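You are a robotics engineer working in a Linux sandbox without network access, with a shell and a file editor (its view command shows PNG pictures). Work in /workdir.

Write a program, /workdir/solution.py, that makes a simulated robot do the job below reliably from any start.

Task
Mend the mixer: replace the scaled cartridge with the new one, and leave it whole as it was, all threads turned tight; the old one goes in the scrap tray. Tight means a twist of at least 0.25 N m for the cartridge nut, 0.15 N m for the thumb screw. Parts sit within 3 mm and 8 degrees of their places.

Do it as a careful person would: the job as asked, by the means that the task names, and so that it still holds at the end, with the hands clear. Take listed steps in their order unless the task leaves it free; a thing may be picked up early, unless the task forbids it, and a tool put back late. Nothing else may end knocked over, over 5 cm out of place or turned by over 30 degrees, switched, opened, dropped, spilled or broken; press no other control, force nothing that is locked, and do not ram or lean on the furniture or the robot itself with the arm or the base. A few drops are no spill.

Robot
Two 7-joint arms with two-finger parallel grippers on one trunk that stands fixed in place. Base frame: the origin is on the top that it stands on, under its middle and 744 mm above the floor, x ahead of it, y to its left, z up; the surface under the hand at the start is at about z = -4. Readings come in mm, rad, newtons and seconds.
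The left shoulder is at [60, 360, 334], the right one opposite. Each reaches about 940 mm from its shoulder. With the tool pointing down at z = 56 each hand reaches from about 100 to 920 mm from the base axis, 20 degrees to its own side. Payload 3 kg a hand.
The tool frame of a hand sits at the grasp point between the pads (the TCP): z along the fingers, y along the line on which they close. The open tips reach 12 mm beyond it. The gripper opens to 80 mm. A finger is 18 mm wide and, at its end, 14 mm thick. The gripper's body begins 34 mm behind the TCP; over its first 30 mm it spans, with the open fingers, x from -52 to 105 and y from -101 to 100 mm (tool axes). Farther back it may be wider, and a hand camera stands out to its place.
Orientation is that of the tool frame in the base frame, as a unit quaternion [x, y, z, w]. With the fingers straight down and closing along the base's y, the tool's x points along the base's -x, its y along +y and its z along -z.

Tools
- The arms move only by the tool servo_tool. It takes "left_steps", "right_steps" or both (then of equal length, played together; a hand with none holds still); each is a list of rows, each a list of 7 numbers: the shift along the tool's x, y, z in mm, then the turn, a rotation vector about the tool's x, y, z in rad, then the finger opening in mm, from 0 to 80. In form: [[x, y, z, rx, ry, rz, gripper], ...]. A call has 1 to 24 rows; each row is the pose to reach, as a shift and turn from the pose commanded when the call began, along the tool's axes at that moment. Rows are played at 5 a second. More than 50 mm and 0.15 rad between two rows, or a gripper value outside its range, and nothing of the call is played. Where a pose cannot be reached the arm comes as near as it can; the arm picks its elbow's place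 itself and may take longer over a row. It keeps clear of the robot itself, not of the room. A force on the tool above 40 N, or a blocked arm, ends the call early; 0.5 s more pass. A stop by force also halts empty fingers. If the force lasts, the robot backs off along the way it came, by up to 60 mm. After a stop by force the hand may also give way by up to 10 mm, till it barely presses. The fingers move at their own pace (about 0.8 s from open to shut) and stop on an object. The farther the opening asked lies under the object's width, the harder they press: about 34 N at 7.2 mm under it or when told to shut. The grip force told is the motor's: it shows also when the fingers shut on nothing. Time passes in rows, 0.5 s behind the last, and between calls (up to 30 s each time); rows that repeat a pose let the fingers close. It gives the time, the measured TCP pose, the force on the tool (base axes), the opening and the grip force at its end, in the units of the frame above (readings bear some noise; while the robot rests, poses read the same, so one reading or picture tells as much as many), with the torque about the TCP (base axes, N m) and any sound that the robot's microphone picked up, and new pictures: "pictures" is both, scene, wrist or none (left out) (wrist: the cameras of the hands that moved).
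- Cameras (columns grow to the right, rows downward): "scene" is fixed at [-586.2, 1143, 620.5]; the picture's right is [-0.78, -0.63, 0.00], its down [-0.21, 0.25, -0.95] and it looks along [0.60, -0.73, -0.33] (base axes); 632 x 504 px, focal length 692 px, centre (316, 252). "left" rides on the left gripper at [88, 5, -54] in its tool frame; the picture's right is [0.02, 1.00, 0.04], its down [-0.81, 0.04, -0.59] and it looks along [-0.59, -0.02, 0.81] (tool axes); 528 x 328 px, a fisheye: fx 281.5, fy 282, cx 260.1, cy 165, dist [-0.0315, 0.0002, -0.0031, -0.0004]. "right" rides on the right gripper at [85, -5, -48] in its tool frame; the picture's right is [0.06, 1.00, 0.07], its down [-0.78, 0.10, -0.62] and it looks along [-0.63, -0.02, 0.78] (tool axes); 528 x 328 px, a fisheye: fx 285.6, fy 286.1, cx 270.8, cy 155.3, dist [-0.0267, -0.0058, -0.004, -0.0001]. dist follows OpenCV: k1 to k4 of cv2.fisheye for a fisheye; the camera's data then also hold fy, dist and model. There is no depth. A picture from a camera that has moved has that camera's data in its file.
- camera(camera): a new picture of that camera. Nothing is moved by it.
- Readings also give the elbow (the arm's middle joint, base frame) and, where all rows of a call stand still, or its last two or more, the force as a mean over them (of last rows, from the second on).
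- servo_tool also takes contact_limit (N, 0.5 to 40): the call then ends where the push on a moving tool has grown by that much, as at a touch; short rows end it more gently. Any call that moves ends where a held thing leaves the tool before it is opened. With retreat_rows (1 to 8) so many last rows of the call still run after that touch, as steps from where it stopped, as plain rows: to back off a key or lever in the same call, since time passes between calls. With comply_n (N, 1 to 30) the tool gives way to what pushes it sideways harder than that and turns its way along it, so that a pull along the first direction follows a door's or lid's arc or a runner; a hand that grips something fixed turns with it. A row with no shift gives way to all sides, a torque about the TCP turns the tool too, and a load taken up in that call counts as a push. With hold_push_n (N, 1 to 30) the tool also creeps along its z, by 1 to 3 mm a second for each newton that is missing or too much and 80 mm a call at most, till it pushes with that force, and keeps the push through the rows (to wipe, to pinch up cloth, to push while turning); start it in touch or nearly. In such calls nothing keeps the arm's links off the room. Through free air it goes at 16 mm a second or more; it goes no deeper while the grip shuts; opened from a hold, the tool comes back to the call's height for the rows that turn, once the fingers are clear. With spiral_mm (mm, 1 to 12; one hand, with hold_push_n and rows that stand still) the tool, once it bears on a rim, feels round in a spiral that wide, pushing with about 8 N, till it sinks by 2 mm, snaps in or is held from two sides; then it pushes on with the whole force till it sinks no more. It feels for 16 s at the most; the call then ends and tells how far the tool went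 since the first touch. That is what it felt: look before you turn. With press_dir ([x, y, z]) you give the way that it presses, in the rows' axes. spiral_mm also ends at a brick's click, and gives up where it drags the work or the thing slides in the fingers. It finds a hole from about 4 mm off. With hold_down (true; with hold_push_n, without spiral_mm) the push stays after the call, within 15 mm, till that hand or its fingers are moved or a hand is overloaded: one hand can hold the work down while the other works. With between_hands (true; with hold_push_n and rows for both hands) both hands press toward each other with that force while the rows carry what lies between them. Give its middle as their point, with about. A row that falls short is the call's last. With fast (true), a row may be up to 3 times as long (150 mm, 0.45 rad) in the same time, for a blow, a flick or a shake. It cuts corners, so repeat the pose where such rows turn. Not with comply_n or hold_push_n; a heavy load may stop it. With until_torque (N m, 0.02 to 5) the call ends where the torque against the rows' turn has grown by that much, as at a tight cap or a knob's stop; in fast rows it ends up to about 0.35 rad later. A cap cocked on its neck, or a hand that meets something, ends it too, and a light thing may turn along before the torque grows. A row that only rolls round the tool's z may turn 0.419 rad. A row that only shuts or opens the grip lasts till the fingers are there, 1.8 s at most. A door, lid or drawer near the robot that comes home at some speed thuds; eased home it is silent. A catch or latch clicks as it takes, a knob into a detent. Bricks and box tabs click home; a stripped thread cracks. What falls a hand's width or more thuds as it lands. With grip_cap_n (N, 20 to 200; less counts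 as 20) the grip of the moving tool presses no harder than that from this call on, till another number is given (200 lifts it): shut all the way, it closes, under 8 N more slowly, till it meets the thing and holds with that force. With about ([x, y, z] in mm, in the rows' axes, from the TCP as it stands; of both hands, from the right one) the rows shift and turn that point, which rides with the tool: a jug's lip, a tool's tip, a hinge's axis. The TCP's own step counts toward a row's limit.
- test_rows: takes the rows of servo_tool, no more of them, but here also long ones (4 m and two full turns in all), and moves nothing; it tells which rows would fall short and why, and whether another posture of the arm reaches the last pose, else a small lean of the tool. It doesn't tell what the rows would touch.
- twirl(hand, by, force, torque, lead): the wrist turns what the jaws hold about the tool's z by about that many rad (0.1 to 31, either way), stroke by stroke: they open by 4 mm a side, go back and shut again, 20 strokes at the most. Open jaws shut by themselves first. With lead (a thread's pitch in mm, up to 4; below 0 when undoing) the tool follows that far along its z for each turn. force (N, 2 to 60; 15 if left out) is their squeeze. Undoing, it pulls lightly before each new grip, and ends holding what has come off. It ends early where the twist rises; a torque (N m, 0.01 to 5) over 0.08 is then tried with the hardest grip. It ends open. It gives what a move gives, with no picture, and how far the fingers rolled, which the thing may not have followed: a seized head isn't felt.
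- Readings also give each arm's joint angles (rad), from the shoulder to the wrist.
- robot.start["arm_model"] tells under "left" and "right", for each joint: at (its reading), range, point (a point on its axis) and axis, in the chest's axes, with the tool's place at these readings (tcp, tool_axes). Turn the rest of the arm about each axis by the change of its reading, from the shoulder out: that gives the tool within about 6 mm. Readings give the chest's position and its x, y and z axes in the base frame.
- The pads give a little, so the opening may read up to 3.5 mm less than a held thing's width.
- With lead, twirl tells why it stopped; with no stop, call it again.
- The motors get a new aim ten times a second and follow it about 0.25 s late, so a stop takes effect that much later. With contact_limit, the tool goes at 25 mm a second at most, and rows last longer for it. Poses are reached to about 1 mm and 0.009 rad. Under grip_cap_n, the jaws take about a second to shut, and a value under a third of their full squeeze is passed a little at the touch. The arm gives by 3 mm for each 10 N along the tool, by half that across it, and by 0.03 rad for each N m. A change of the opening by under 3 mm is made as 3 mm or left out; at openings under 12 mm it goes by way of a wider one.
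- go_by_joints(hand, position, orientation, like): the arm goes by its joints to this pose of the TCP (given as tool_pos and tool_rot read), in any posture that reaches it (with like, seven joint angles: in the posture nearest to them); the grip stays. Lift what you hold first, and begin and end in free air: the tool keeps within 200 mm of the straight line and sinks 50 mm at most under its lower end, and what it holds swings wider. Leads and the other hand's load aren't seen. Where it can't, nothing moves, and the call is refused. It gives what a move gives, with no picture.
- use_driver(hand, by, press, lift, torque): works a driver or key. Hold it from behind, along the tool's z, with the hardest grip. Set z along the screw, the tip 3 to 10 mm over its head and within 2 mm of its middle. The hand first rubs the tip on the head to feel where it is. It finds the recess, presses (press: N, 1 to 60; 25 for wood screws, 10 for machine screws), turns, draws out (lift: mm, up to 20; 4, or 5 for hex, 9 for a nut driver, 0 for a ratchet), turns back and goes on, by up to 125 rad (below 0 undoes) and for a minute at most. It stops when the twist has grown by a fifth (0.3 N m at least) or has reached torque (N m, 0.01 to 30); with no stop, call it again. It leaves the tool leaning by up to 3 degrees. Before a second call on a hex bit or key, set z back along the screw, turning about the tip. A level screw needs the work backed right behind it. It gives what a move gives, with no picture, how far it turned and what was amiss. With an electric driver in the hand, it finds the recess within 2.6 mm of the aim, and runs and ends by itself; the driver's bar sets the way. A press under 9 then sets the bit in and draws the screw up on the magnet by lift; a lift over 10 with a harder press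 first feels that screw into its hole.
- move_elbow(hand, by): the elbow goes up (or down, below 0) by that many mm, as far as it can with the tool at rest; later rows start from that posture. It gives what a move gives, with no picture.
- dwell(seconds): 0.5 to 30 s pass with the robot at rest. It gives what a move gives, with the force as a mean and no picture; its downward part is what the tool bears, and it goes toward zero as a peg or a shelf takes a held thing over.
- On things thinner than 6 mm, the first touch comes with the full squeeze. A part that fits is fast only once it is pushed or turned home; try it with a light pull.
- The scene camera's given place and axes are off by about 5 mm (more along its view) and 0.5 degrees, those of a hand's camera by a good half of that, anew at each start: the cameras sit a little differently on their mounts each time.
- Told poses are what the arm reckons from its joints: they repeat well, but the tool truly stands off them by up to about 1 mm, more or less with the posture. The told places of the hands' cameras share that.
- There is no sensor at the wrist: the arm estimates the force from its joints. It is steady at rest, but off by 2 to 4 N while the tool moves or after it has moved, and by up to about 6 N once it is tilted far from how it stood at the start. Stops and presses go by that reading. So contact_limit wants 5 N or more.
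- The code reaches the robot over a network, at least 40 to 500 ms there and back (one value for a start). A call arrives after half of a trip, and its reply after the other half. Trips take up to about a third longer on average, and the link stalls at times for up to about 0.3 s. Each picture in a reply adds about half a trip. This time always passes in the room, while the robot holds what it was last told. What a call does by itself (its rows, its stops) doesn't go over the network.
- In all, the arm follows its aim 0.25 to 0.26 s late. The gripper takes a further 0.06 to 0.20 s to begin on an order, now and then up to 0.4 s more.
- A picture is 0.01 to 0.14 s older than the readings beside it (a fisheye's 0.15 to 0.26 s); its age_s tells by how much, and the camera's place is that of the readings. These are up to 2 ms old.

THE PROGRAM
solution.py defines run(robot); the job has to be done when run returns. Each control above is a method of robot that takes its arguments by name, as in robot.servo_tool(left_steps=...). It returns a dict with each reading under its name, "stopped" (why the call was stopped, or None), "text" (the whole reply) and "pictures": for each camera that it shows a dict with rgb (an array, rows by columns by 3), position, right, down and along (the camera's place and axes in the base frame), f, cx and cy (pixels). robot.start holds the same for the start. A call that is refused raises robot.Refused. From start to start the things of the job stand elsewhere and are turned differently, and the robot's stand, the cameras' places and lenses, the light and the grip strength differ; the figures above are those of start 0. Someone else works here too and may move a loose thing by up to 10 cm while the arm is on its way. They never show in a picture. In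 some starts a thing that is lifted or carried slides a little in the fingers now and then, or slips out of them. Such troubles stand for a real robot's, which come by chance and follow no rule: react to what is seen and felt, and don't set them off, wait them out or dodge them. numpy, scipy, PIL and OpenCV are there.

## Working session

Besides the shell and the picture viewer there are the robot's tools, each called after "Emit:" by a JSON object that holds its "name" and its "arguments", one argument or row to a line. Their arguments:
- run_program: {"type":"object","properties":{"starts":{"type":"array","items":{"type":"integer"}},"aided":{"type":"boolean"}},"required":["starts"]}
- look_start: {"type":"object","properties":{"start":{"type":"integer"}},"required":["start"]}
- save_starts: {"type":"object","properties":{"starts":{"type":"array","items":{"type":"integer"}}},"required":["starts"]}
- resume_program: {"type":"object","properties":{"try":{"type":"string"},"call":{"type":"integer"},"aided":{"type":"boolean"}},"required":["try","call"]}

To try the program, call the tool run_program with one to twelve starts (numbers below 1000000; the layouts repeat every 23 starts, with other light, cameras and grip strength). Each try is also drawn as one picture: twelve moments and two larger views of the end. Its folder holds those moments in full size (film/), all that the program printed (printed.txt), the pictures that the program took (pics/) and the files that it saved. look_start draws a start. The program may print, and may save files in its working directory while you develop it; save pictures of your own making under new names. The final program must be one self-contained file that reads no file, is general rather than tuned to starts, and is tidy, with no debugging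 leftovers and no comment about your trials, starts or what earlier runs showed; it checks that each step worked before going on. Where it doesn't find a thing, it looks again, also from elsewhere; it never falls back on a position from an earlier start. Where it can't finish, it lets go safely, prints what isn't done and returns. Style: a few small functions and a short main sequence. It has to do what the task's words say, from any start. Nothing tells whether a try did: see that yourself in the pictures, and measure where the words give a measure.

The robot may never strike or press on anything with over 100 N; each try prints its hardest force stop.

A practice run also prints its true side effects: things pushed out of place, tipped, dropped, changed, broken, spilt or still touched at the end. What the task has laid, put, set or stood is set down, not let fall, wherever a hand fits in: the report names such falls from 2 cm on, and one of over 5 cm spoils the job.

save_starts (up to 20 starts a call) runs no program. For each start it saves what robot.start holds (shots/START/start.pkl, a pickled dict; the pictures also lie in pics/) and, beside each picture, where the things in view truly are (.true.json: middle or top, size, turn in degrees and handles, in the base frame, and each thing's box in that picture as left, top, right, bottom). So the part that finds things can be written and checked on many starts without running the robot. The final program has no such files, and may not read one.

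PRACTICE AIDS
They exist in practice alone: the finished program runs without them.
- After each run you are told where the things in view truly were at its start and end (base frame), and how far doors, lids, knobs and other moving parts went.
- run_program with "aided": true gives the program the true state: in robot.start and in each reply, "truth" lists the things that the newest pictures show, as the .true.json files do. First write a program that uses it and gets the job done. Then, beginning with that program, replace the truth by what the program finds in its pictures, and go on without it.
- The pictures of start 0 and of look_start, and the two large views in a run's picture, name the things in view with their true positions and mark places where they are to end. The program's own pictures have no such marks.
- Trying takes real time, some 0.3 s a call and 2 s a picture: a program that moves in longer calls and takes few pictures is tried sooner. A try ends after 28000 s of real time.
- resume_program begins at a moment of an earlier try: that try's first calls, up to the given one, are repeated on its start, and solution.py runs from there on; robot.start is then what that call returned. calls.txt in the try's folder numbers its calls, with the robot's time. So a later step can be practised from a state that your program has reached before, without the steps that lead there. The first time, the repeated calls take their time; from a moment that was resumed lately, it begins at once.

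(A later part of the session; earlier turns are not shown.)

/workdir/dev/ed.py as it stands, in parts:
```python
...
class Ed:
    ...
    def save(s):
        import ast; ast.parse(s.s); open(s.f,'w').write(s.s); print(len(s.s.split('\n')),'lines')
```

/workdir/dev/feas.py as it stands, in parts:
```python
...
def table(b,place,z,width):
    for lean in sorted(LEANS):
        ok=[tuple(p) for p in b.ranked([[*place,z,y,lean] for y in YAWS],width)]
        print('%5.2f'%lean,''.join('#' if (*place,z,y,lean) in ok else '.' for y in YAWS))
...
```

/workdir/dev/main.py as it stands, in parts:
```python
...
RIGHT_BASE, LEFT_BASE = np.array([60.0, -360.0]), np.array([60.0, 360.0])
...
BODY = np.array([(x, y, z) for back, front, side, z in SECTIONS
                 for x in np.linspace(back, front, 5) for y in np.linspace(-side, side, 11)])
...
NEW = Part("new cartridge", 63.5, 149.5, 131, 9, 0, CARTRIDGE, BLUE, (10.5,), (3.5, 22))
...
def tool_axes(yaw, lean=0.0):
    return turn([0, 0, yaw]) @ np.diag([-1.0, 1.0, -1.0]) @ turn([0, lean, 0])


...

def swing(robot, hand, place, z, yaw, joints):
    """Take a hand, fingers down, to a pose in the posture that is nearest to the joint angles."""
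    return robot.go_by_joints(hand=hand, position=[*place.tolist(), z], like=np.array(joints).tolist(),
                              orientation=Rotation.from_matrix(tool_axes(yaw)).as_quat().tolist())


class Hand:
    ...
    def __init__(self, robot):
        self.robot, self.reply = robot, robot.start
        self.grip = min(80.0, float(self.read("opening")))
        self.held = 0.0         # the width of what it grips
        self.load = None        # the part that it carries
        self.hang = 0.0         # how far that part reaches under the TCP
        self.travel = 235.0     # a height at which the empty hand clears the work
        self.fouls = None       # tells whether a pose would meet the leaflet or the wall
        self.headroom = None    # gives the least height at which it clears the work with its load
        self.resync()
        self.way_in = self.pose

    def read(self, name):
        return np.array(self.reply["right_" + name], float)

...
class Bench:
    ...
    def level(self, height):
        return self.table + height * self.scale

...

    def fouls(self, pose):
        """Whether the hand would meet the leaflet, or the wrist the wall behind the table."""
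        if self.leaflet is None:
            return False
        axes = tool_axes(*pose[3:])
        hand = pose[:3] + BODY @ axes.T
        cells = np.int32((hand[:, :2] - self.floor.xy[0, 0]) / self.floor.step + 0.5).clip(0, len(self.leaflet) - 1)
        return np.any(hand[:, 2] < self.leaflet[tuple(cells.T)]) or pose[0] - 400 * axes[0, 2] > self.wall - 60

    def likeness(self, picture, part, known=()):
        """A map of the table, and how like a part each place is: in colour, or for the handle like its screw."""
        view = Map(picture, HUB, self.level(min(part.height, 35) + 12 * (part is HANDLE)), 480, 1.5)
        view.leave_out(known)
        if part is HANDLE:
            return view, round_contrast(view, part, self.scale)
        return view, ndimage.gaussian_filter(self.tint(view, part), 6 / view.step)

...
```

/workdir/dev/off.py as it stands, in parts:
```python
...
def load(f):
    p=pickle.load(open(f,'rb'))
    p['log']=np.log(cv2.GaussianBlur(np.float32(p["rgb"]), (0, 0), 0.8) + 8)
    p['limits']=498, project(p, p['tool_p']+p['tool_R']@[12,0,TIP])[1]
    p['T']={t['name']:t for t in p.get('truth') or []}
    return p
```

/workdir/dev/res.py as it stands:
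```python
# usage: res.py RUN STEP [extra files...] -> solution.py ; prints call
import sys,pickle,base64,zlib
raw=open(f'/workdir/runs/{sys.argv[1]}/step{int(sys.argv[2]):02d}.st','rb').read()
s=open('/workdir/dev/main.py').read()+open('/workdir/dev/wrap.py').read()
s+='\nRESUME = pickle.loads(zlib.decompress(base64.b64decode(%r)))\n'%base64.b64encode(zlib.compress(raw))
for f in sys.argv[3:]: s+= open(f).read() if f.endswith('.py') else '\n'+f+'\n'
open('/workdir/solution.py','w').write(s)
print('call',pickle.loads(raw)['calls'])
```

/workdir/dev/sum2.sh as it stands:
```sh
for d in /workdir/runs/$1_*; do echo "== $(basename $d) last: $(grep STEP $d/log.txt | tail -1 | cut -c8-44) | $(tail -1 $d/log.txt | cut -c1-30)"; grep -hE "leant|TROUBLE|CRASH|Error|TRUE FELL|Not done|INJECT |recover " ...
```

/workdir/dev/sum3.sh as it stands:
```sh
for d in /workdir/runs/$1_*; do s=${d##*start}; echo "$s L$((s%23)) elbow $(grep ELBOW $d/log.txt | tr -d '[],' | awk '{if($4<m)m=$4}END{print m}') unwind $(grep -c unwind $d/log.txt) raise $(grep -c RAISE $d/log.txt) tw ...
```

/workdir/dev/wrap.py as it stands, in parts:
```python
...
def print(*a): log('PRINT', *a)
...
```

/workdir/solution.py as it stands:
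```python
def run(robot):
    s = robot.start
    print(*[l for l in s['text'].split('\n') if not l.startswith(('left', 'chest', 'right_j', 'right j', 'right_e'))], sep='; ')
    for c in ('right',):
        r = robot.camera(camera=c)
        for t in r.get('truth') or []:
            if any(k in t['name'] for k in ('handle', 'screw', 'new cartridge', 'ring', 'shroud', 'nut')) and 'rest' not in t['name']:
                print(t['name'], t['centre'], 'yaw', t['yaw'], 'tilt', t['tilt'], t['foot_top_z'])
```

Emit:
{"name": "resume_program", "arguments": {
  "try": "106_start516",
  "call": 505,
  "aided": true
}}

```text
start 516: the program ran to its end; ended at 638 s after 1 calls; force stops 0; side effects: mt nut is still touched; picture: runs/107_start516/film.png
truly, at the start (base frame, mm): new cartridge middle [172.0, 165.0, 41.0], turned 127.0 degrees; mixer handle middle [156.0, -1.0, 146.0], turned -91.0 degrees; tap shroud middle [191.0, -2.0, 123.0], turned -91.0 degrees; thumb screw middle [191.0, -2.0, 158.0], turned -139.0 degrees; scrap top [227.0, -224.0, 0.0], turned -105.0 degrees; leaflet middle [532.0, 179.0, 121.0], turned -87.0 degrees; scrap tray middle [227.0, -224.0, 10.0], turned -105.0 degrees
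truly, at the end (base frame, mm): new cartridge middle [191.0, -2.0, 107.0], turned 89.0 degrees; limiter ring middle [509.0, -171.0, 0.0], turned -101.0 degrees; mixer handle middle [345.0, -143.0, 6.0], turned -91.0 degrees; cartridge nut middle [337.0, 127.0, 38.0], turned 53.0 degrees; tap shroud middle [424.0, -236.0, 8.0], turned -91.0 degrees; scrap top [227.0, -224.0, 0.0], turned -105.0 degrees; screw rest middle [243.0, 284.0, 6.0], turned -92.0 degrees; leaflet middle [532.0, 179.0, 121.0], turned -87.0 degrees; scrap tray middle [227.0, -224.0, 10.0], turned -105.0 degrees
clock: 637.9; right_tool_pos: [336.2, 126.3, 40.2]; right_tool_rot: [-0.378, 0.902, 0.084, 0.192]; right_ft_force: [0.6, 0.1, 2.5]; right_wrist_torque: [-0.15, -0.01, -0.22]; right_opening: 39.0; right_finger_force: 34.9; the right wrist leant on something, up to 15 N; stops so far: 1; stopped in row 11 (right hand): the arm was blocked (hand on something outside); the commanded pose is now the measured one
new cartridge [191.0, -2.0, 107.0] yaw 89.0 tilt 0 [62.0, 152.0]
mixer handle [345.0, -143.0, 6.0] yaw -91.0 tilt 0 [-4.0, 17.0]
cartridge nut [337.0, 127.0, 38.0] yaw 53.0 tilt 20 [21.0, 55.0]
tap shroud [424.0, -236.0, 8.0] yaw -91.0 tilt 0 [-4.0, 21.0]
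thumb screw [381.0, -143.0, 16.0] yaw -167.0 tilt 0 [2.0, 29.0]
```

```bash
cd /workdir; ls runs/107_start516/pics runs/107_start516/film; python -c "
from PIL import Image
im=Image.open('runs/107_start516/film.png').crop((0,600,1280,1000)); im.save('/tmp/a.png')"
```

```text
runs/107_start516/film:
00_0s.png
01_24s.png
02_62s.png
03_86s.png
04_110s.png
05_162s.png
06_202s.png
07_282s.png
08_352s.png
09_438s.png
10_601s.png
11_638s.png

runs/107_start516/pics:
556_right.json
556_right.png
```

View /tmp/a.png

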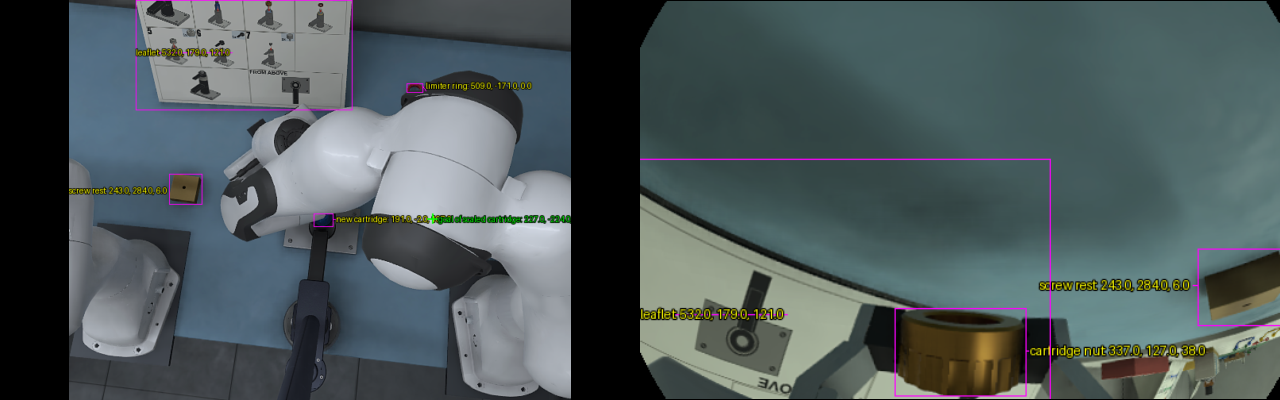

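```bash
cd /workdir; ls shots | head -3; python - <<'E'
import pickle,glob,numpy as np
from scipy.spatial.transform import Rotation as R
s=pickle.load(open(sorted(glob.glob('shots/*/start.pkl'))[0],'rb'))
m=s['arm_model']['right']; print({k:(v if k!='joints' else None) for k,v in m.items()})
J=m['joints']
def fk(q):
    P=np.array([j['point'] for j in J]+[m['tcp']],float); A=np.array([j['axis'] for j in J]+list(m['tool_axes']),float)
    for i,j in enumerate(J):
        r=R.from_rotvec(A[i]*(q[i]-j['at'])); P[i+1:]=P[i]+r.apply(P[i+1:]-P[i]); A[i+1:]=r.apply(A[i+1:])
    return P+s['chest position'],A
P,A=fk([2.704, 0.26, -1.463, 2.637, 0.583, 0.108, -0.07])
np.set_printoptions(precision=2,suppress=True)
print(P); print((P-P[-1])@A[-3:].T)
E
grep -h "leant" runs/*/log.txt | wc -l; grep -l "leant" runs/*/log.txt | tr '\n' ' '
```

```text
0
1
10
{'at': [0.6257, 0.11502, 0.09355, 1.68738, -0.01047, 1.33971, 0.7203], 'range': [[-2.86234, 2.86234], [-1.72788, 1.72788], [-2.86234, 2.86234], [0.10472, 3.03687], [-2.86234, 2.86234], [-0.57596, 3.12414], [-3.64774, 2.07694]], 'point': [[60.0, -360.0, 0.0], [60.0, -360.0, 0.0], [89.4, -338.8, 313.9], [151.0, -284.7, 304.5], [446.6, -26.2, 296.9], [446.6, -26.2, 296.9], [512.7, 32.0, 189.9]], 'axis': [[0.0, 0.0, 1.0], [-0.5856, 0.8106, 0.0], [0.0931, 0.0672, 0.9934], [-0.6582, 0.7527, 0.0107], [0.7312, 0.6426, -0.229], [-0.6601, 0.7512, 0.0006], [-0.0005, 0.0004, -1.0]], 'slides': [False, False, False, False, False, False, False], 'tcp': [512.6, 32.0, 89.9], 'tool_axes': [[-1.0, -0.0007, 0.0005], [-0.0007, 1.0, 0.0004], [-0.0005, 0.0004, -1.0]]}
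40
runs/019_start143/log.txt runs/055_start242/log.txt runs/056_start219/log.txt runs/064_start238/log.txt runs/074_start312/log.txt runs/078_start321/log.txt runs/106_start516/log.txt Traceback (most recent call last):
  File "<stdin>", line 5, in <module>
KeyError: 'joints'
```

```bash
cd /workdir; python - <<'E'
import pickle,glob,numpy as np
from scipy.spatial.transform import Rotation as R
s=pickle.load(open(sorted(glob.glob('shots/*/start.pkl'))[0],'rb'))
m=s['arm_model']['right']
def fk(q):
    P=np.array(m['point']+[m['tcp']],float); A=np.array(m['axis']+list(m['tool_axes']),float)
    for i in range(7):
        r=R.from_rotvec(A[i]*(q[i]-m['at'][i])); P[i+1:]=P[i]+r.apply(P[i+1:]-P[i]); A[i+1:]=r.apply(A[i+1:])
    return P+s['chest position'],A
P,A=fk([2.704, 0.26, -1.463, 2.637, 0.583, 0.108, -0.07])
np.set_printoptions(precision=2,suppress=True)
print(P); print((P-P[-1])@A[-3:].T)
E
grep -h -A1 "leant" runs/074_start312/log.txt runs/078_start321/log.txt runs/064_start238/log.txt | cut -c1-200 | head -20
```

```text
[[  60.1  -360.    333.8 ]
 [  60.1  -360.    333.8 ]
 [ -13.45 -325.55  639.17]
 [  13.48 -247.58  636.9 ]
 [ 166.95  -36.28  343.54]
 [ 166.95  -36.28  343.54]
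 [ 258.26   48.45  282.8 ]
 [ 287.25   78.23  191.85]]
[[ 370.2  -143.72 -325.73]
 [ 370.2  -143.72 -325.73]
 [ 267.54  -66.6  -614.45]
 [ 200.69  -31.36 -581.3 ]
 [  87.82    6.19 -206.99]
 [  87.82    6.19 -206.99]
 [  -0.05    0.04 -100.  ]
 [   0.      0.      0.  ]]
  754       NOTE ['the right forearm leant on something, up to 16 N']
  756       STOP stopped in row 2 (right hand): the arm was blocked (forearm on something outside); the commanded pose is now the measure
  756       NOTE ['the right forearm leant on something, up to 45 N']
  756       TROUBLE in approach stopped in row 2 (right hand): the arm was blocked (forearm on something outside [373.4 -103.5 44.1 2.40 0.61] open 43.8 call 572 
--
  757     NOTE ['the right forearm leant on something, up to 39 N']
  757     TROUBLE in approach stopped in row 5 (right hand): the arm was blocked (forearm on something outside [378.6 -106.0 43.0 2.40 0.61] open 43.8 call 574 
--
  759   NOTE ['the right forearm leant on something, up to 41 N']
  760   STOP stopped in row 4 (right hand): the arm was blocked (forearm on something outside); the commanded pose is now the measure
  760   NOTE ['the right forearm leant on something, up to 43 N']
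  761   STOP stopped in row 4 (right hand): the arm was blocked (forearm on something outside); the commanded pose is now the measure
  761   NOTE ['the right forearm leant on something, up to 41 N']
  762   STOP stopped in row 3 (right hand): the arm was blocked (forearm on something outside); the commanded pose is now the measure
  762   NOTE ['the right forearm leant on something, up to 36 N']
  762  lower -> 11.95 
--
  997       NOTE ['the right forearm leant on something, up to 54 N']
  997       TROUBLE in approach stopped in row 2 (right hand): the arm was blocked (forearm on something outside [356.6 -110.1 57.2 2.04 0.61] open 43.6 call 778 
--
```

```bash
cd /workdir; python - <<'E'
s=open('dev/main.py').read()
a=s[s.index("    def fouls(self, pose):"):s.index("    def likeness(")]
s=s.replace(a,'''    def fouls(self, pose):
        """Whether the hand would meet the leaflet, or the wrist the mixer or the wall behind the table."""
        if self.leaflet is None:
            return False
        axes = tool_axes(*pose[3:])
        hand = pose[:3] + BODY @ axes.T
        cells = np.int32((hand[:, :2] - self.floor.xy[0, 0]) / self.floor.step + 0.5).clip(0, len(self.leaflet) - 1)
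        return (np.any(hand[:, 2] < self.leaflet[tuple(cells.T)]) or pose[0] - 400 * axes[0, 2] > self.wall - 60
                or np.linalg.norm(wrist_joint(pose) - [*self.axis, self.level(NEW.top)]) < 70)

''')
s=s.replace('''def swing(robot,''','''def wrist_joint(pose):
    """About where the arm's wrist joint is: behind the hand, and out toward the elbow."""
    along = tool_axes(*pose[3:])[:, 2]
    out = np.cross(along, np.cross([*RIGHT_BASE, 600] - pose[:3], along))
    return pose[:3] - 207 * along + 88 * out / np.linalg.norm(out)


def swing(robot,''')
s=s.replace("# tells whether a pose would meet the leaflet or the wall","# tells whether the hand or the wrist would meet something at a pose")
open('dev/main.py','w').write(s)
E
python dev/res.py 106_start516 10 LAST=10; echo "def tell(*a): pass" >> solution.py
```

```text
call 331
```

Emit:
{"name": "resume_program", "arguments": {
  "try": "106_start516",
  "call": 331,
  "aided": true
}}

```text
start 516: the program ran to its end; ended at 700 s after 218 calls; force stops 0; side effects: none; picture: runs/108_start516/film.png
truly, at the start (base frame, mm): new cartridge middle [172.0, 165.0, 41.0], turned 127.0 degrees; mixer handle middle [156.0, -1.0, 146.0], turned -91.0 degrees; tap shroud middle [191.0, -2.0, 123.0], turned -91.0 degrees; thumb screw middle [191.0, -2.0, 158.0], turned -139.0 degrees; scrap top [227.0, -224.0, 0.0], turned -105.0 degrees; leaflet middle [532.0, 179.0, 121.0], turned -87.0 degrees; scrap tray middle [227.0, -224.0, 10.0], turned -105.0 degrees
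truly, at the end (base frame, mm): new cartridge middle [191.0, -2.0, 108.0], turned 89.0 degrees; limiter ring middle [509.0, -171.0, 0.0], turned -101.0 degrees; mixer handle middle [345.0, -143.0, 6.0], turned -91.0 degrees; cartridge nut middle [191.0, -2.0, 117.0], turned 23.0 degrees; tap shroud middle [424.0, -236.0, 8.0], turned -91.0 degrees; thumb screw middle [381.0, -143.0, 16.0], turned -167.0 degrees; scaled cartridge middle [228.0, -223.0, 44.0], turned -45.0 degrees; scrap top [227.0, -224.0, 0.0], turned -105.0 degrees; scrap tray middle [227.0, -224.0, 10.0], turned -105.0 degrees; screw rest middle [243.0, 284.0, 6.0], turned -92.0 degrees; leaflet middle [532.0, 179.0, 121.0], turned -87.0 degrees
```

```bash
cd /workdir; cut -c1-170 runs/108_start516/log.txt | head -70; sed -n '/STEP 9 /,/STEP 10/p' runs/106_start522/log.txt | cut -c1-170; grep -n "tests [0-9][0-9][0-9]" runs/106_start51[23]/log.txt | cut -c1-200
```

```text
    0  STEP 10 refit cartridge nut call 332
    0    find cartridge nut, [276.0 69.5], 15.92
  477      TRUE [275.0, 70.0, 16.0] yaw -55.0 tilt 90 err None
  477    search cartridge nut
  509      FELL found [276.0 69.5]
  509      TRUE FELL cartridge nut [275.0, 70.0, 16.0] yaw -55.0 tilt 90 [-6.0, 38.0]
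  509    find cartridge nut, [276.0 69.5], 15.92
  523      TRUE [275.0, 70.0, 16.0] yaw -55.0 tilt 90 err None
  523    stand_up cartridge nut
  526     find_lying -> 3.77 
  557      lower -> 0.35 
  560    find cartridge nut, [500.0 -308.0], 15.92
  573      TRUE [508.0, -304.0, 16.0] yaw -144.0 tilt 90 err None
  573    search cartridge nut
  579      unwind 
  600      FELL found [510.0 -302.5]
  600      TRUE FELL cartridge nut [508.0, -304.0, 16.0] yaw -144.0 tilt 90 [-12.0, 43.0]
  600    find cartridge nut, [510.0 -302.5], 15.92
  616      TRUE [508.0, -304.0, 16.0] yaw -144.0 tilt 90 err None
  616    stand_up cartridge nut
  619     find_lying -> 2.20 
  641       NOTE ['the right forearm leant on something, up to 15 N']
  641       RAISE [61.0, -108.1, 540.9] -> [107.2, -124.0, 555.0] [1.524, 0.592, -0.449]
  642       STOP stopped in row 2 (right hand): the arm was blocked (forearm on something outside); the commanded pose is now the measure
  642       NOTE ['the right forearm leant on something, up to 39 N']
  642       TROUBLE in approach stopped in row 2 (right hand): the arm was blocked (forearm on something outside [336.4 128.9 37.9 -0.00 -0.42] open 38.7 call 508 
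  642  PRINT refit cartridge nut: stopped in row 2 (right hand): the arm was blocked (forearm on something outside); the commanded pose is now the measured one
  642  recover cartridge nut
  644     STOP stopped in row 5 (right hand): the arm was blocked (forearm on something outside); the commanded pose is now the measure
  644     NOTE ['the right forearm leant on something, up to 40 N']
  644     TROUBLE in approach stopped in row 5 (right hand): the arm was blocked (forearm on something outside [337.0 128.1 38.3 -0.00 -0.42] open 38.7 call 510 
  644  PRINT recover cartridge nut: stopped in row 5 (right hand): the arm was blocked (forearm on something outside); the commanded pose is now the measured one
  645  NOTE ['the right forearm leant on something, up to 7 N']
  646   STOP stopped in row 5 (right hand): the arm was blocked (forearm on something outside); the commanded pose is now the measure
  646   NOTE ['the right forearm leant on something, up to 46 N']
  648   STOP stopped in row 5 (right hand): the arm was blocked (forearm on something outside); the commanded pose is now the measure
  648   NOTE ['the right forearm leant on something, up to 46 N']
  648  lower -> 22.96 
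  649   NOTE ['the right forearm leant on something, up to 10 N']
  650  NOTE ['the right forearm leant on something, up to 8 N']
  650    find cartridge nut, [337.2 134.9], 15.92
  667      -> ([320.9 136.7], {}) 
  667      TRUE [320.0, 137.0, 6.0] yaw 35.0 tilt 0 err [0.95 -0.35]
  691   lower -> 0.20 
  700    lower -> 5.35 
  700   feel -> 5.35 
  700  END
  408  STEP 9 refit new cartridge call 265
  408    find new cartridge, [103.5 155.0], 84.10
  417      -> ([95.2 154.5], {}) 
  417    bar_angle -> 0.70 
  442     lower -> 0.21 
  446    find new cartridge, [412.0 -212.0], 84.10
  452      -> ([412.4 -211.5], {}) 
  452    bar_angle -> 1.13 
  481   lower -> 13.95 
  488   STOP stopped in row 2 (right hand): it sank and bears again, or is held from two sides; the commanded pose is now the measure
  488   NOTE ['the right tool went since the first touch: [-2.2, 0.7, 0.4]']
  492   lower -> 14.45 
  492   TROUBLE in refit it does not go on [176.1 94.4 159.1 1.32 0.00] open 9.1 call 312 
  492  PRINT refit new cartridge: it does not go on
  492  recover new cartridge
  500    lower -> 13.87 
  503    find new cartridge, [412.0 -212.0], 84.10
  510      -> ([411.6 -211.9], {}) 
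  510    bar_angle -> 5.14 
  536   lower -> 1.15 
  547    lower -> 0.19 
  549    lower -> 0.19 
  550   feel -> 0.19 
  550  STEP 10 refit cartridge nut call 344
runs/106_start512/log.txt:35:  450      approach -> [237.8 344.6 60.2 2.00 -0.35] tests 373
runs/106_start513/log.txt:41:  832      approach -> [25.9 201.5 60.6 1.80 0.00] tests 1605
```

```bash
cd /workdir; python - <<'E'
s=open('dev/main.py').read()
a=s[s.index("def wrist_joint(pose):"):s.index("def swing(robot,")]
s=s.replace(a,'''def wrist_joint(pose):
    """Points along the arm's wrist joint, which lies behind the hand and out toward the elbow."""
    along = tool_axes(*pose[3:])[:, 2]
    hinge = np.cross([*RIGHT_BASE, 600] - pose[:3], along)
    hinge /= np.linalg.norm(hinge)
    return pose[:3] - 207 * along + 88 * np.cross(along, hinge) + np.outer(range(-80, 81, 40), hinge)


''')
s=s.replace("np.linalg.norm(wrist_joint(pose) - [*self.axis, self.level(NEW.top)]) < 70)","np.linalg.norm(wrist_joint(pose) - [*self.axis, self.level(NEW.top)], axis=1).min() < 60)")
open('dev/main.py','w').write(s)
E
python dev/res.py 106_start516 10 LAST=10; echo "def tell(*a): pass" >> solution.py
```

```text
call 331
```

Emit:
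{"name": "resume_program", "arguments": {
  "try": "106_start516",
  "call": 331,
  "aided": true
}}

```text
start 516: the program ran to its end; ended at 786 s after 287 calls; force stops 0; side effects: none; picture: runs/109_start516/film.png
truly, at the start (base frame, mm): new cartridge middle [172.0, 165.0, 41.0], turned 127.0 degrees; mixer handle middle [156.0, -1.0, 146.0], turned -91.0 degrees; tap shroud middle [191.0, -2.0, 123.0], turned -91.0 degrees; thumb screw middle [191.0, -2.0, 158.0], turned -139.0 degrees; scrap top [227.0, -224.0, 0.0], turned -105.0 degrees; leaflet middle [532.0, 179.0, 121.0], turned -87.0 degrees; scrap tray middle [227.0, -224.0, 10.0], turned -105.0 degrees
truly, at the end (base frame, mm): new cartridge middle [191.0, -1.0, 107.0], turned 89.0 degrees; limiter ring middle [509.0, -171.0, 0.0], turned -101.0 degrees; mixer handle middle [345.0, -143.0, 6.0], turned -91.0 degrees; cartridge nut middle [191.0, -2.0, 117.0], turned -146.0 degrees; tap shroud middle [424.0, -236.0, 8.0], turned -91.0 degrees; thumb screw middle [381.0, -143.0, 16.0], turned -167.0 degrees; scaled cartridge middle [228.0, -223.0, 44.0], turned -45.0 degrees; scrap top [227.0, -224.0, 0.0], turned -105.0 degrees; scrap tray middle [227.0, -224.0, 10.0], turned -105.0 degrees; screw rest middle [243.0, 284.0, 6.0], turned -92.0 degrees; leaflet middle [532.0, 179.0, 121.0], turned -87.0 degrees
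```

```bash
cd /workdir; cut -c1-170 runs/109_start516/log.txt | tail -n +18 | head -50
```

```text
  598    find cartridge nut, [502.5 -310.0], 15.92
  614      TRUE [500.0, -309.0, 16.0] yaw -144.0 tilt 90 err None
  614    stand_up cartridge nut
  617     find_lying -> 2.20 
  642      lower -> 0.26 
  645    find cartridge nut, [336.0 124.0], 15.92
  659      -> ([336.0 126.6], {}) 
  659      TRUE [335.0, 127.0, 6.0] yaw -19.0 tilt 0 err [1.00 -0.38]
  677    STOP stopped in row 12 (right hand): the held thing left the tool; the commanded pose is now the measured one
  677    TROUBLE in approach the held thing left the tool [291.2 87.2 48.0 1.54 -0.00] open 0.0 call 533 
  677  PRINT refit cartridge nut: the held thing left the tool
  677  recover cartridge nut
  687    lower -> -8.05 
  688   feel -> -8.05 
  688   search cartridge nut
  708     ELBOW [93.0, -420.1, 653.0] [1.431, -0.393, -0.517, 2.293, 0.215, 1.491, 0.925]
  713     FELL found [315.0 95.0]
  713     TRUE FELL cartridge nut [309.0, 107.0, 6.0] yaw 17.0 tilt 0 [-4.0, 16.0]
  713    find cartridge nut, [315.0 95.0], 15.92
  724     approach -> [273.4 131.8 67.8 2.40 0.50] tests 6
  739      -> ([309.4 107.4], {}) 
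  739      TRUE [309.0, 107.0, 6.0] yaw 17.0 tilt 0 err [0.38 0.38]
  776   lower -> 1.30 
  785    lower -> 5.35 
  786   feel -> 5.35 
  786  END
```

```bash
cd /workdir; cp dev/main.py dev/main_v17.py; cat dev/main.py dev/wrap.py > solution.py
```

```text
(no output)
```

Emit:
{"name": "run_program", "arguments": {
  "starts": [524,525,526,527,528,529,530,531,532,533,534,535]
}}

```text
start 524: the program ran to its end; ended at 972 s after 591 calls; force stops 0; side effects: none; picture: runs/110_start524/film.png
truly, at the start (base frame, mm): new cartridge middle [287.0, 307.0, 32.0], turned 17.0 degrees; mixer handle middle [136.0, 147.0, 131.0], turned -100.0 degrees; tap shroud middle [168.0, 141.0, 108.0], turned -100.0 degrees; thumb screw middle [168.0, 141.0, 140.0], turned 60.0 degrees; scrap top [162.0, -74.0, -6.0], turned -85.0 degrees; leaflet middle [517.0, 324.0, 127.0], turned -94.0 degrees; screw rest middle [246.0, 452.0, 0.0], turned -149.0 degrees
truly, at the end (base frame, mm): new cartridge middle [168.0, 142.0, 94.0], turned -101.0 degrees; mixer handle middle [136.0, 148.0, 131.0], turned -101.0 degrees; tap shroud middle [168.0, 141.0, 108.0], turned -100.0 degrees; thumb screw middle [168.0, 141.0, 140.0], turned 48.0 degrees; scaled cartridge middle [162.0, -73.0, 36.0], turned -7.0 degrees; scrap top [162.0, -74.0, -6.0], turned -85.0 degrees; scrap tray middle [162.0, -74.0, 5.0], turned -85.0 degrees

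start 525: the program ran to its end; ended at 1619 s after 1488 calls; force stops 0; side effects: mt old was dropped, not set down; picture: runs/110_start525/film.png
truly, at the start (base frame, mm): new cartridge middle [200.0, 229.0, 36.0], turned -17.0 degrees; mixer handle middle [142.0, 129.0, 132.0], turned -104.0 degrees; tap shroud middle [172.0, 121.0, 110.0], turned -104.0 degrees; thumb screw middle [172.0, 121.0, 142.0], turned 155.0 degrees; scrap top [148.0, -117.0, -1.0], turned -96.0 degrees; leaflet middle [546.0, 356.0, 135.0], turned -115.0 degrees; screw rest middle [237.0, 449.0, 5.0], turned -126.0 degrees
truly, at the end (base frame, mm): new cartridge middle [173.0, 121.0, 96.0], turned -105.0 degrees; mixer handle middle [141.0, 129.0, 133.0], turned -105.0 degrees; tap shroud middle [172.0, 121.0, 110.0], turned -105.0 degrees; thumb screw middle [172.0, 121.0, 141.0], turned -61.0 degrees; scaled cartridge middle [15.0, 62.0, 11.0], turned 66.0 degrees; scrap top [148.0, -117.0, -1.0], turned -96.0 degrees; scrap tray middle [148.0, -117.0, 11.0], turned -96.0 degrees

start 526: the program ran to its end; ended at 1166 s after 661 calls; force stops 1, the hardest at 40 N; side effects: none; picture: runs/110_start526/film.png
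truly, at the start (base frame, mm): new cartridge middle [244.0, 287.0, 40.0], turned -7.0 degrees; mixer handle middle [113.0, 187.0, 139.0], turned -86.0 degrees; tap shroud middle [146.0, 190.0, 117.0], turned -86.0 degrees; thumb screw middle [146.0, 190.0, 149.0], turned -167.0 degrees; scrap top [190.0, -47.0, 2.0], turned -95.0 degrees; leaflet middle [334.0, 594.0, 123.0], turned -88.0 degrees
truly, at the end (base frame, mm): new cartridge middle [146.0, 190.0, 102.0], turned -86.0 degrees; mixer handle middle [113.0, 188.0, 140.0], turned -86.0 degrees; tap shroud middle [146.0, 190.0, 117.0], turned -86.0 degrees; thumb screw middle [146.0, 190.0, 149.0], turned 113.0 degrees; scaled cartridge middle [188.0, -50.0, 44.0], turned 8.0 degrees; scrap top [190.0, -46.0, 2.0], turned -95.0 degrees; scrap tray middle [190.0, -46.0, 13.0], turned -95.0 degrees

start 527: the program ran to its end; ended at 819 s after 551 calls; force stops 0; side effects: none; picture: runs/110_start527/film.png
truly, at the start (base frame, mm): new cartridge middle [194.0, 188.0, 34.0], turned 58.0 degrees; mixer handle middle [100.0, 149.0, 130.0], turned -86.0 degrees; tap shroud middle [131.0, 151.0, 108.0], turned -86.0 degrees; thumb screw middle [131.0, 151.0, 138.0], turned -86.0 degrees; scrap top [174.0, -83.0, -2.0], turned -83.0 degrees; leaflet middle [320.0, 477.0, 127.0], turned -89.0 degrees
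truly, at the end (base frame, mm): new cartridge middle [132.0, 151.0, 94.0], turned 94.0 degrees; mixer handle middle [100.0, 149.0, 130.0], turned -86.0 degrees; tap shroud middle [131.0, 151.0, 108.0], turned -84.0 degrees; thumb screw middle [131.0, 151.0, 138.0], turned 70.0 degrees; scaled cartridge middle [174.0, -86.0, 38.0], turned -5.0 degrees; scrap top [174.0, -83.0, -2.0], turned -83.0 degrees; scrap tray middle [174.0, -83.0, 9.0], turned -83.0 degrees

start 528: the program ran to its end; ended at 812 s after 541 calls; force stops 0; side effects: none; picture: runs/110_start528/film.png
truly, at the start (base frame, mm): new cartridge middle [269.0, 258.0, 42.0], turned 175.0 degrees; mixer handle middle [143.0, 209.0, 146.0], turned -98.0 degrees; tap shroud middle [177.0, 204.0, 122.0], turned -98.0 degrees; thumb screw middle [177.0, 204.0, 155.0], turned -98.0 degrees; scrap top [165.0, -36.0, 3.0], turned -100.0 degrees; leaflet middle [430.0, 586.0, 122.0], turned -85.0 degrees
truly, at the end (base frame, mm): new cartridge middle [177.0, 204.0, 107.0], turned 82.0 degrees; mixer handle middle [143.0, 209.0, 146.0], turned -98.0 degrees; tap shroud middle [177.0, 204.0, 122.0], turned -99.0 degrees; thumb screw middle [177.0, 204.0, 155.0], turned 5.0 degrees; scaled cartridge middle [165.0, -40.0, 46.0], turned 5.0 degrees; scrap top [165.0, -36.0, 3.0], turned -100.0 degrees; scrap tray middle [165.0, -36.0, 13.0], turned -100.0 degrees

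start 529: the program ran to its end; ended at 1419 s after 1309 calls; force stops 1, the hardest at 40 N; side effects: none; picture: runs/110_start529/film.png
truly, at the start (base frame, mm): new cartridge middle [28.0, 95.0, 38.0], turned 131.0 degrees; mixer handle middle [108.0, 166.0, 138.0], turned -93.0 degrees; tap shroud middle [140.0, 164.0, 115.0], turned -93.0 degrees; thumb screw middle [140.0, 164.0, 147.0], turned -93.0 degrees; scrap top [162.0, -64.0, 0.0], turned -108.0 degrees; leaflet middle [363.0, 435.0, 120.0], turned -81.0 degrees; screw rest middle [201.0, 397.0, 6.0], turned -104.0 degrees
truly, at the end (base frame, mm): mixer handle middle [107.0, 166.0, 138.0], turned -93.0 degrees; tap shroud middle [140.0, 164.0, 115.0], turned -94.0 degrees; thumb screw middle [140.0, 164.0, 147.0], turned 46.0 degrees; scaled cartridge middle [162.0, -63.0, 42.0], turned -2.0 degrees; scrap tray middle [162.0, -64.0, 12.0], turned -108.0 degrees

start 530: the program ran to its end; ended at 1198 s after 818 calls; force stops 0; side effects: none; picture: runs/110_start530/film.png
truly, at the start (base frame, mm): new cartridge middle [163.0, 251.0, 35.0], turned 145.0 degrees; mixer handle middle [133.0, 119.0, 131.0], turned -97.0 degrees; tap shroud middle [164.0, 116.0, 110.0], turned -97.0 degrees; thumb screw middle [164.0, 116.0, 141.0], turned -140.0 degrees; scrap top [177.0, -104.0, -2.0], turned -95.0 degrees; leaflet middle [494.0, 370.0, 118.0], turned -109.0 degrees
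truly, at the end (base frame, mm): new cartridge middle [164.0, 116.0, 96.0], turned -97.0 degrees; mixer handle middle [326.0, 141.0, 4.0], turned -100.0 degrees; tap shroud middle [164.0, 116.0, 110.0], turned -98.0 degrees; thumb screw middle [589.0, -46.0, 5.0], turned 175.0 degrees; scaled cartridge middle [177.0, -103.0, 39.0], turned -16.0 degrees; scrap top [177.0, -104.0, -2.0], turned -95.0 degrees; leaflet middle [494.0, 370.0, 118.0], turned -109.0 degrees

start 531: the program ran to its end; ended at 902 s after 632 calls; force stops 0; side effects: none; picture: runs/110_start531/film.png
truly, at the start (base frame, mm): new cartridge middle [187.0, 243.0, 43.0], turned 87.0 degrees; mixer handle middle [141.0, 93.0, 150.0], turned -101.0 degrees; tap shroud middle [175.0, 87.0, 126.0], turned -101.0 degrees; thumb screw middle [175.0, 87.0, 160.0], turned 125.0 degrees; scrap top [166.0, -135.0, 2.0], turned -117.0 degrees; leaflet middle [423.0, 371.0, 121.0], turned -102.0 degrees; screw rest middle [181.0, 384.0, 8.0], turned -69.0 degrees
truly, at the end (base frame, mm): new cartridge middle [176.0, 87.0, 110.0], turned 79.0 degrees; mixer handle middle [140.0, 93.0, 150.0], turned -101.0 degrees; tap shroud middle [175.0, 87.0, 126.0], turned -97.0 degrees; thumb screw middle [175.0, 87.0, 160.0], turned 64.0 degrees; scaled cartridge middle [166.0, -137.0, 47.0], turned -50.0 degrees; scrap top [166.0, -135.0, 2.0], turned -117.0 degrees; scrap tray middle [166.0, -135.0, 13.0], turned -117.0 degrees

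start 532: the program ran to its end; ended at 831 s after 549 calls; force stops 0; side effects: none; picture: runs/110_start532/film.png
truly, at the start (base frame, mm): new cartridge middle [217.0, 41.0, 41.0], turned -27.0 degrees; mixer handle middle [118.0, 141.0, 148.0], turned -104.0 degrees; tap shroud middle [153.0, 133.0, 124.0], turned -104.0 degrees; thumb screw middle [153.0, 133.0, 160.0], turned -32.0 degrees; scrap top [133.0, -75.0, -1.0], turned -102.0 degrees; leaflet middle [424.0, 368.0, 119.0], turned -112.0 degrees; screw rest middle [197.0, 403.0, 22.0], turned 168.0 degrees
truly, at the end (base frame, mm): new cartridge middle [153.0, 133.0, 108.0], turned -104.0 degrees; mixer handle middle [118.0, 142.0, 149.0], turned -104.0 degrees; tap shroud middle [153.0, 133.0, 124.0], turned -103.0 degrees; thumb screw middle [153.0, 133.0, 159.0], turned -103.0 degrees; scaled cartridge middle [131.0, -72.0, 45.0], turned -24.0 degrees; scrap tray middle [133.0, -75.0, 10.0], turned -102.0 degrees

start 533: the program ran to its end; ended at 1369 s after 1236 calls; force stops 0; side effects: none; picture: runs/110_start533/film.png
truly, at the start (base frame, mm): new cartridge middle [210.0, 326.0, 35.0], turned -53.0 degrees; mixer handle middle [115.0, 209.0, 139.0], turned -85.0 degrees; tap shroud middle [149.0, 212.0, 116.0], turned -85.0 degrees; thumb screw middle [149.0, 212.0, 150.0], turned 82.0 degrees; scrap top [188.0, 10.0, -5.0], turned -92.0 degrees; leaflet middle [433.0, 516.0, 123.0], turned -78.0 degrees
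truly, at the end (base frame, mm): new cartridge middle [149.0, 213.0, 100.0], turned 94.0 degrees; mixer handle middle [114.0, 210.0, 140.0], turned -86.0 degrees; tap shroud middle [149.0, 212.0, 116.0], turned -85.0 degrees; thumb screw middle [149.0, 212.0, 149.0], turned 82.0 degrees; scaled cartridge middle [186.0, 8.0, 39.0], turned -82.0 degrees; scrap top [188.0, 10.0, -5.0], turned -92.0 degrees; scrap tray middle [188.0, 10.0, 7.0], turned -92.0 degrees

start 534: the program ran to its end; ended at 1212 s after 882 calls; force stops 1, the hardest at 40 N; side effects: none; picture: runs/110_start534/film.png
truly, at the start (base frame, mm): new cartridge middle [361.0, 203.0, 42.0], turned 14.0 degrees; mixer handle middle [107.0, 164.0, 149.0], turned -91.0 degrees; tap shroud middle [142.0, 164.0, 124.0], turned -91.0 degrees; thumb screw middle [142.0, 164.0, 159.0], turned 67.0 degrees; scrap top [136.0, -66.0, 1.0], turned -86.0 degrees; leaflet middle [387.0, 529.0, 128.0], turned -93.0 degrees
truly, at the end (base frame, mm): new cartridge middle [143.0, 164.0, 109.0], turned 89.0 degrees; mixer handle middle [107.0, 164.0, 149.0], turned -91.0 degrees; tap shroud middle [142.0, 164.0, 124.0], turned -101.0 degrees; thumb screw middle [142.0, 164.0, 159.0], turned 4.0 degrees; scaled cartridge middle [138.0, -67.0, 46.0], turned 0.0 degrees; scrap top [136.0, -66.0, 1.0], turned -86.0 degrees; scrap tray middle [136.0, -66.0, 12.0], turned -86.0 degrees

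start 535: the program ran to its end; ended at 966 s after 775 calls; force stops 0; side effects: none; picture: runs/110_start535/film.png
truly, at the start (base frame, mm): new cartridge middle [238.0, 344.0, 40.0], turned -42.0 degrees; mixer handle middle [167.0, 172.0, 149.0], turned -99.0 degrees; tap shroud middle [202.0, 166.0, 124.0], turned -99.0 degrees; thumb screw middle [202.0, 166.0, 159.0], turned 2.0 degrees; scrap top [195.0, -67.0, -2.0], turned -90.0 degrees; leaflet middle [442.0, 345.0, 118.0], turned -99.0 degrees; screw rest middle [227.0, 427.0, 5.0], turned -72.0 degrees
truly, at the end (base frame, mm): new cartridge middle [202.0, 167.0, 108.0], turned 81.0 degrees; mixer handle middle [167.0, 172.0, 149.0], turned -99.0 degrees; tap shroud middle [202.0, 166.0, 124.0], turned -98.0 degrees; thumb screw middle [202.0, 166.0, 159.0], turned 73.0 degrees; scaled cartridge middle [195.0, -70.0, 44.0], turned -7.0 degrees; scrap top [195.0, -67.0, -2.0], turned -90.0 degrees; scrap tray middle [195.0, -67.0, 8.0], turned -90.0 degrees
```

```bash
cd /workdir; sh dev/sum2.sh 110; sh dev/sum3.sh 110; grep -c "snap" runs/110*/log.txt | cut -d: -f2 | tr '\n' ' '
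```

```text
== 110_start524 last: STEP 16 scrap scaled cartridge call 5 |   971  END
== 110_start525 last: STEP 17 withdraw scaled cartridge cal |  1619  END
 332 approach SLIP [194.6 95.7 173.5 2.00 -0.01] open 2.9  <cartridge nut>
 393 approach SLIP [167.2 65.3 172.9 2.77 -0.65] open 14.6  <scaled cartridge>
 435  = scaled cartridge unseen
 513 approach no way to reach it [300.5 19.7 330.1 2.00 -0.00] open 37.2 row 8, 9, 10, 11, 12, 13, 14, 15, 16, <scaled cartridge>
 595 approach no way to reach it [299.9 19.6 329.7 2.00 -0.00] open 37.0 row 8, 9, 10, 11, 12, 13, 14, 15, 16, <scaled cartridge>
 678 approach no way to reach it [300.3 19.8 330.1 2.00 -0.00] open 37.7 row 8, 9, 10, 11, 12, 13, 14, 15, 16, <scaled cartridge>
 760 approach no way to reach it [299.8 20.2 329.9 2.00 -0.00] open 37.8 row 8, 9, 10, 11, 12, 13, 14, 15, 16, <scaled cartridge>
 1298 approach no way to reach it [300.1 19.9 329.9 2.00 0.00] open 37.4 row 8, 9, 10, 11, 12, 13, 14, 15, 16, <scaled cartridge>
 1376 approach no way to reach it [300.0 19.9 329.9 2.00 0.00] open 37.4 row 8, 9, 10, 11, 12, 13, 14, 15, 16, <scaled cartridge>
 1455 approach no way to reach it [299.9 19.6 330.2 2.00 -0.00] open 37.2 row 8, 9, 10, 11, 12, 13, 14, 15, 16 <scaled cartridge>
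 1535 approach no way to reach it [299.8 19.4 329.7 2.00 0.00] open 37.1 row 8, 9, 10, 11, 12, 13, 14, 15, 16, <scaled cartridge>
 1614 approach no way to reach it [300.4 20.1 330.2 2.00 0.01] open 37.2 row 8, 9, 10, 11, 12, 13, 14, 15, 16, <scaled cartridge>
== 110_start526 last: STEP 16 scrap scaled cartridge call 6 |  1165  END
== 110_start527 last: STEP 16 scrap scaled cartridge call 5 |   819  END
== 110_start528 last: STEP 16 scrap scaled cartridge call 5 |   812  END
== 110_start529 last: STEP 16 scrap scaled cartridge call 1 |  1418  END
 500 approach no way to reach it [300.1 20.6 330.1 2.00 -0.00] open 37.5 row 8, 9, 10, 11, 12, 13, 14, 15, 16, <new cartridge>
 1048 shut_on the fingers did not find the part [427.6 88.0 9.6 2.00 0.00] open 0.0  <limiter ring>
 1099  = limiter ring unseen
== 110_start530 last: STEP 15 withdraw handle call 816 |  1198  END
 870 approach SLIP [183.0 108.9 164.0 2.53 0.00] open 0.0  <handle>
 947 search it is not in sight [254.8 173.9 381.7 0.00 0.50] open 80.0 
 1198 PRINT Not done: refit handle, tighten thumb screw, scrap scaled cartridge
== 110_start531 last: STEP 16 scrap scaled cartridge call 6 |   902  END
 207 approach SLIP [175.7 87.1 180.1 1.99 0.00] open 24.1  <shroud>
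 355 approach SLIP [171.4 -36.5 104.3 2.75 -0.65] open 0.0  <scaled cartridge>
 394  = scaled cartridge unseen
== 110_start532 last: STEP 16 scrap scaled cartridge call 5 |   831  END
== 110_start533 last: STEP 16 scrap scaled cartridge call 1 |  1368  END
== 110_start534 last: STEP 16 scrap scaled cartridge call 8 |  1212  END
 454 approach SLIP [157.0 147.1 207.5 1.57 0.01] open 0.0  <new cartridge>
 490  = new cartridge unseen
 920 approach SLIP [247.5 21.1 51.0 2.00 0.00] open 29.6  <shroud>
 958  = shroud unseen
== 110_start535 last: STEP 16 scrap scaled cartridge call 7 |   965  END
 540  = cartridge nut unseen
524 L18 elbow -416.0 unwind 0 raise 4 twist 0.50 0.46 0.26 0.15 0.22  feel 0.6 4.5 -0.1 -0.1 -0.0 1.4 -0.3 
525 L19 elbow  unwind 11 raise 0 twist 0.66 0.35 0.29 0.33  feel 4.1 -8.1 0.3 4.0 -0.1 -0.0 -0.4 1.1 -0.6 
526 L20 elbow -410.0 unwind 1 raise 2 twist 0.46 0.52 0.40 0.26  feel 0.4 4.5 -0.1 -0.2 -0.3 1.3 -0.5 
527 L21 elbow  unwind 0 raise 1 twist 0.16 0.35 0.49 0.34 0.23  feel 0.9 4.3 0.6 1.4 0.2 1.8 -0.2 
528 L22 elbow -398.2 unwind 1 raise 1 twist 0.45 0.33 0.16 0.20 0.22  feel 0.9 5.0 0.0 0.3 -0.1 1.8 -0.2 
529 L0 elbow -417.1 unwind 2 raise 5 twist 0.30 0.42 0.35 0.20  feel 0.5 4.8 -0.3 -0.0 -0.2 1.3 -0.4 
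530 L1 elbow  unwind 0 raise 4 twist 0.58 0.47  feel 0.1 3.3 -0.2 -0.2 -0.4 -8.1 
531 L2 elbow  unwind 2 raise 0 twist 0.39 0.44 0.33 0.18  feel -0.2 -8.3 0.4 3.8 0.0 -0.1 -0.6 1.2 -0.2 
532 L3 elbow -425.0 unwind 1 raise 1 twist 0.54 0.40 0.27 0.21  feel 0.0 4.0 -0.4 -0.5 -1.0 0.9 -1.1 
533 L4 elbow -383.0 unwind 2 raise 1 twist 0.40 0.42 0.16 0.35 0.27  feel 0.8 4.1 0.0 -0.2 -0.2 1.2 -0.5 
534 L5 elbow -427.0 unwind 3 raise 4 twist 0.35 0.33 0.19 0.22  feel -8.4 0.5 3.6 -0.1 -0.3 -4.5 -0.3 1.4 -0.4 
535 L6 elbow  unwind 1 raise 1 twist 0.50 0.47 0.34 0.21  feel 0.8 5.4 0.4 0.3 0.0 1.8 -0.2 
1 1 1 1 1 1 1 2 1 1 1 1 
```

```bash
cd /workdir; sed -n '/STEP 8 /,/STEP 9/p' runs/110_start525/log.txt | cut -c1-150 | head -30; sed -n '/STEP 14 /,$p' runs/110_start530/log.txt | cut -c1-150 | head -24; ls runs/110_start530/*.pkl | tail -42 | xargs -n1 basename | tr '\n' ' '; python -c "
from PIL import Image
im=Image.new('RGB',(1280,800))
for k,s in enumerate((525,530)): im.paste(Image.open(f'runs/110_start{s}/film.png').crop((0,600,1280,1000)),(0,400*k))
im.save('/tmp/a.png')"
```

```text
  367  STEP 8 scrap scaled cartridge call 245
  375   find_tray -> [150.0 -118.0] 
  393     TROUBLE in approach the held thing left the tool [167.2 65.3 172.9 2.77 -0.65] open 14.6 call 266 
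  393  PRINT scrap scaled cartridge: the held thing left the tool
  393  recover scaled cartridge
  407    lower -> -8.05 
  408   feel -> -8.05 
  408   search scaled cartridge
  435     FELL found [39.0 56.0]
  435     TRUE FELL scaled cartridge unseen
  442   find_tray -> [150.0 -115.0] 
  442    find scaled cartridge, [39.0 56.0], 76.70
  454    search scaled cartridge
  487      FELL found [39.0 56.0]
  487      TRUE FELL scaled cartridge unseen
  487    find scaled cartridge, [39.0 56.0], 76.70
  500    stand_up scaled cartridge
  503     find_lying -> 2.72 
  507        unwind 
  513        TROUBLE in approach no way to reach it [300.5 19.7 330.1 2.00 -0.00] open 37.2 call 401  row 8, 9, 10, 11, 12, 13, 14, 15, 16, 17, 18, 19
  513  PRINT scrap scaled cartridge: no way to reach it
  513  recover scaled cartridge
  523   find_tray -> [150.0 -118.0] 
  523    find scaled cartridge, [0.92 68.1], 76.70
  537    search scaled cartridge
  570      FELL found [39.0 56.0]
  570      TRUE FELL scaled cartridge unseen
  570    find scaled cartridge, [39.0 56.0], 76.70
  582    stand_up scaled cartridge
  586     find_lying -> 2.72 
  842  STEP 14 refit handle call 556
  842    find handle, [356.0 56.0], 26.08
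  852      -> ([353.4 50.4], {}) 
  852    bar_angle -> 3.03 
  870    STOP stopped in row 13 (right hand): the held thing left the tool; the commanded pose is now the measured one
  870    NOTE ['heard: thud, thud']
  870    TROUBLE in approach the held thing left the tool [183.0 108.9 164.0 2.53 0.00] open 0.0 call 574 
  870  PRINT refit handle: the held thing left the tool
  870  recover handle
  872   find thumb screw, [164.2 115.9], 161.65
  913    lower -> -8.07 
  914   feel -> -8.07 
  914   search handle
  947    TROUBLE in search it is not in sight [254.8 173.9 381.7 0.00 0.50] open 80.0 call 628 
  947  PRINT recover handle: it is not in sight
  947    find handle, [183.0 108.9], 26.08
  964    search handle
 1007     TROUBLE in search it is not in sight [254.8 173.9 381.7 0.00 0.50] open 80.0 call 674 
 1007  PRINT refit handle: it is not in sight
 1007  recover handle
 1009    find handle, [183.0 108.9], 26.08
 1025    search handle
 1068     TROUBLE in search it is not in sight [254.8 173.9 381.7 0.00 0.50] open 80.0 call 721 
 1068  PRINT refit handle: it is not in sight
p008_scaled.pkl p009_new.pkl p010_new.pkl p011_nut.pkl p012_ring.pkl p013_shroud.pkl p014_handle.pkl p015_handle.pkl p016_handle.pkl p017_handle.pkl p018_search.pkl p019_search.pkl p020_search.pkl p021_search.pkl p022_search.pkl p023_search.pkl p024_search.pkl p025_search.pkl p026_search.pkl p027_search.pkl p028_search.pkl p029_search.pkl p030_search.pkl p031_search.pkl p032_search.pkl p033_search.pkl p034_search.pkl p035_search.pkl p036_search.pkl p037_search.pkl p038_search.pkl p039_search.pkl p040_search.pkl p041_search.pkl p042_search.pkl p043_search.pkl p044_search.pkl p045_search.pkl p046_search.pkl p047_search.pkl p048_search.pkl p049_search.pkl 
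```

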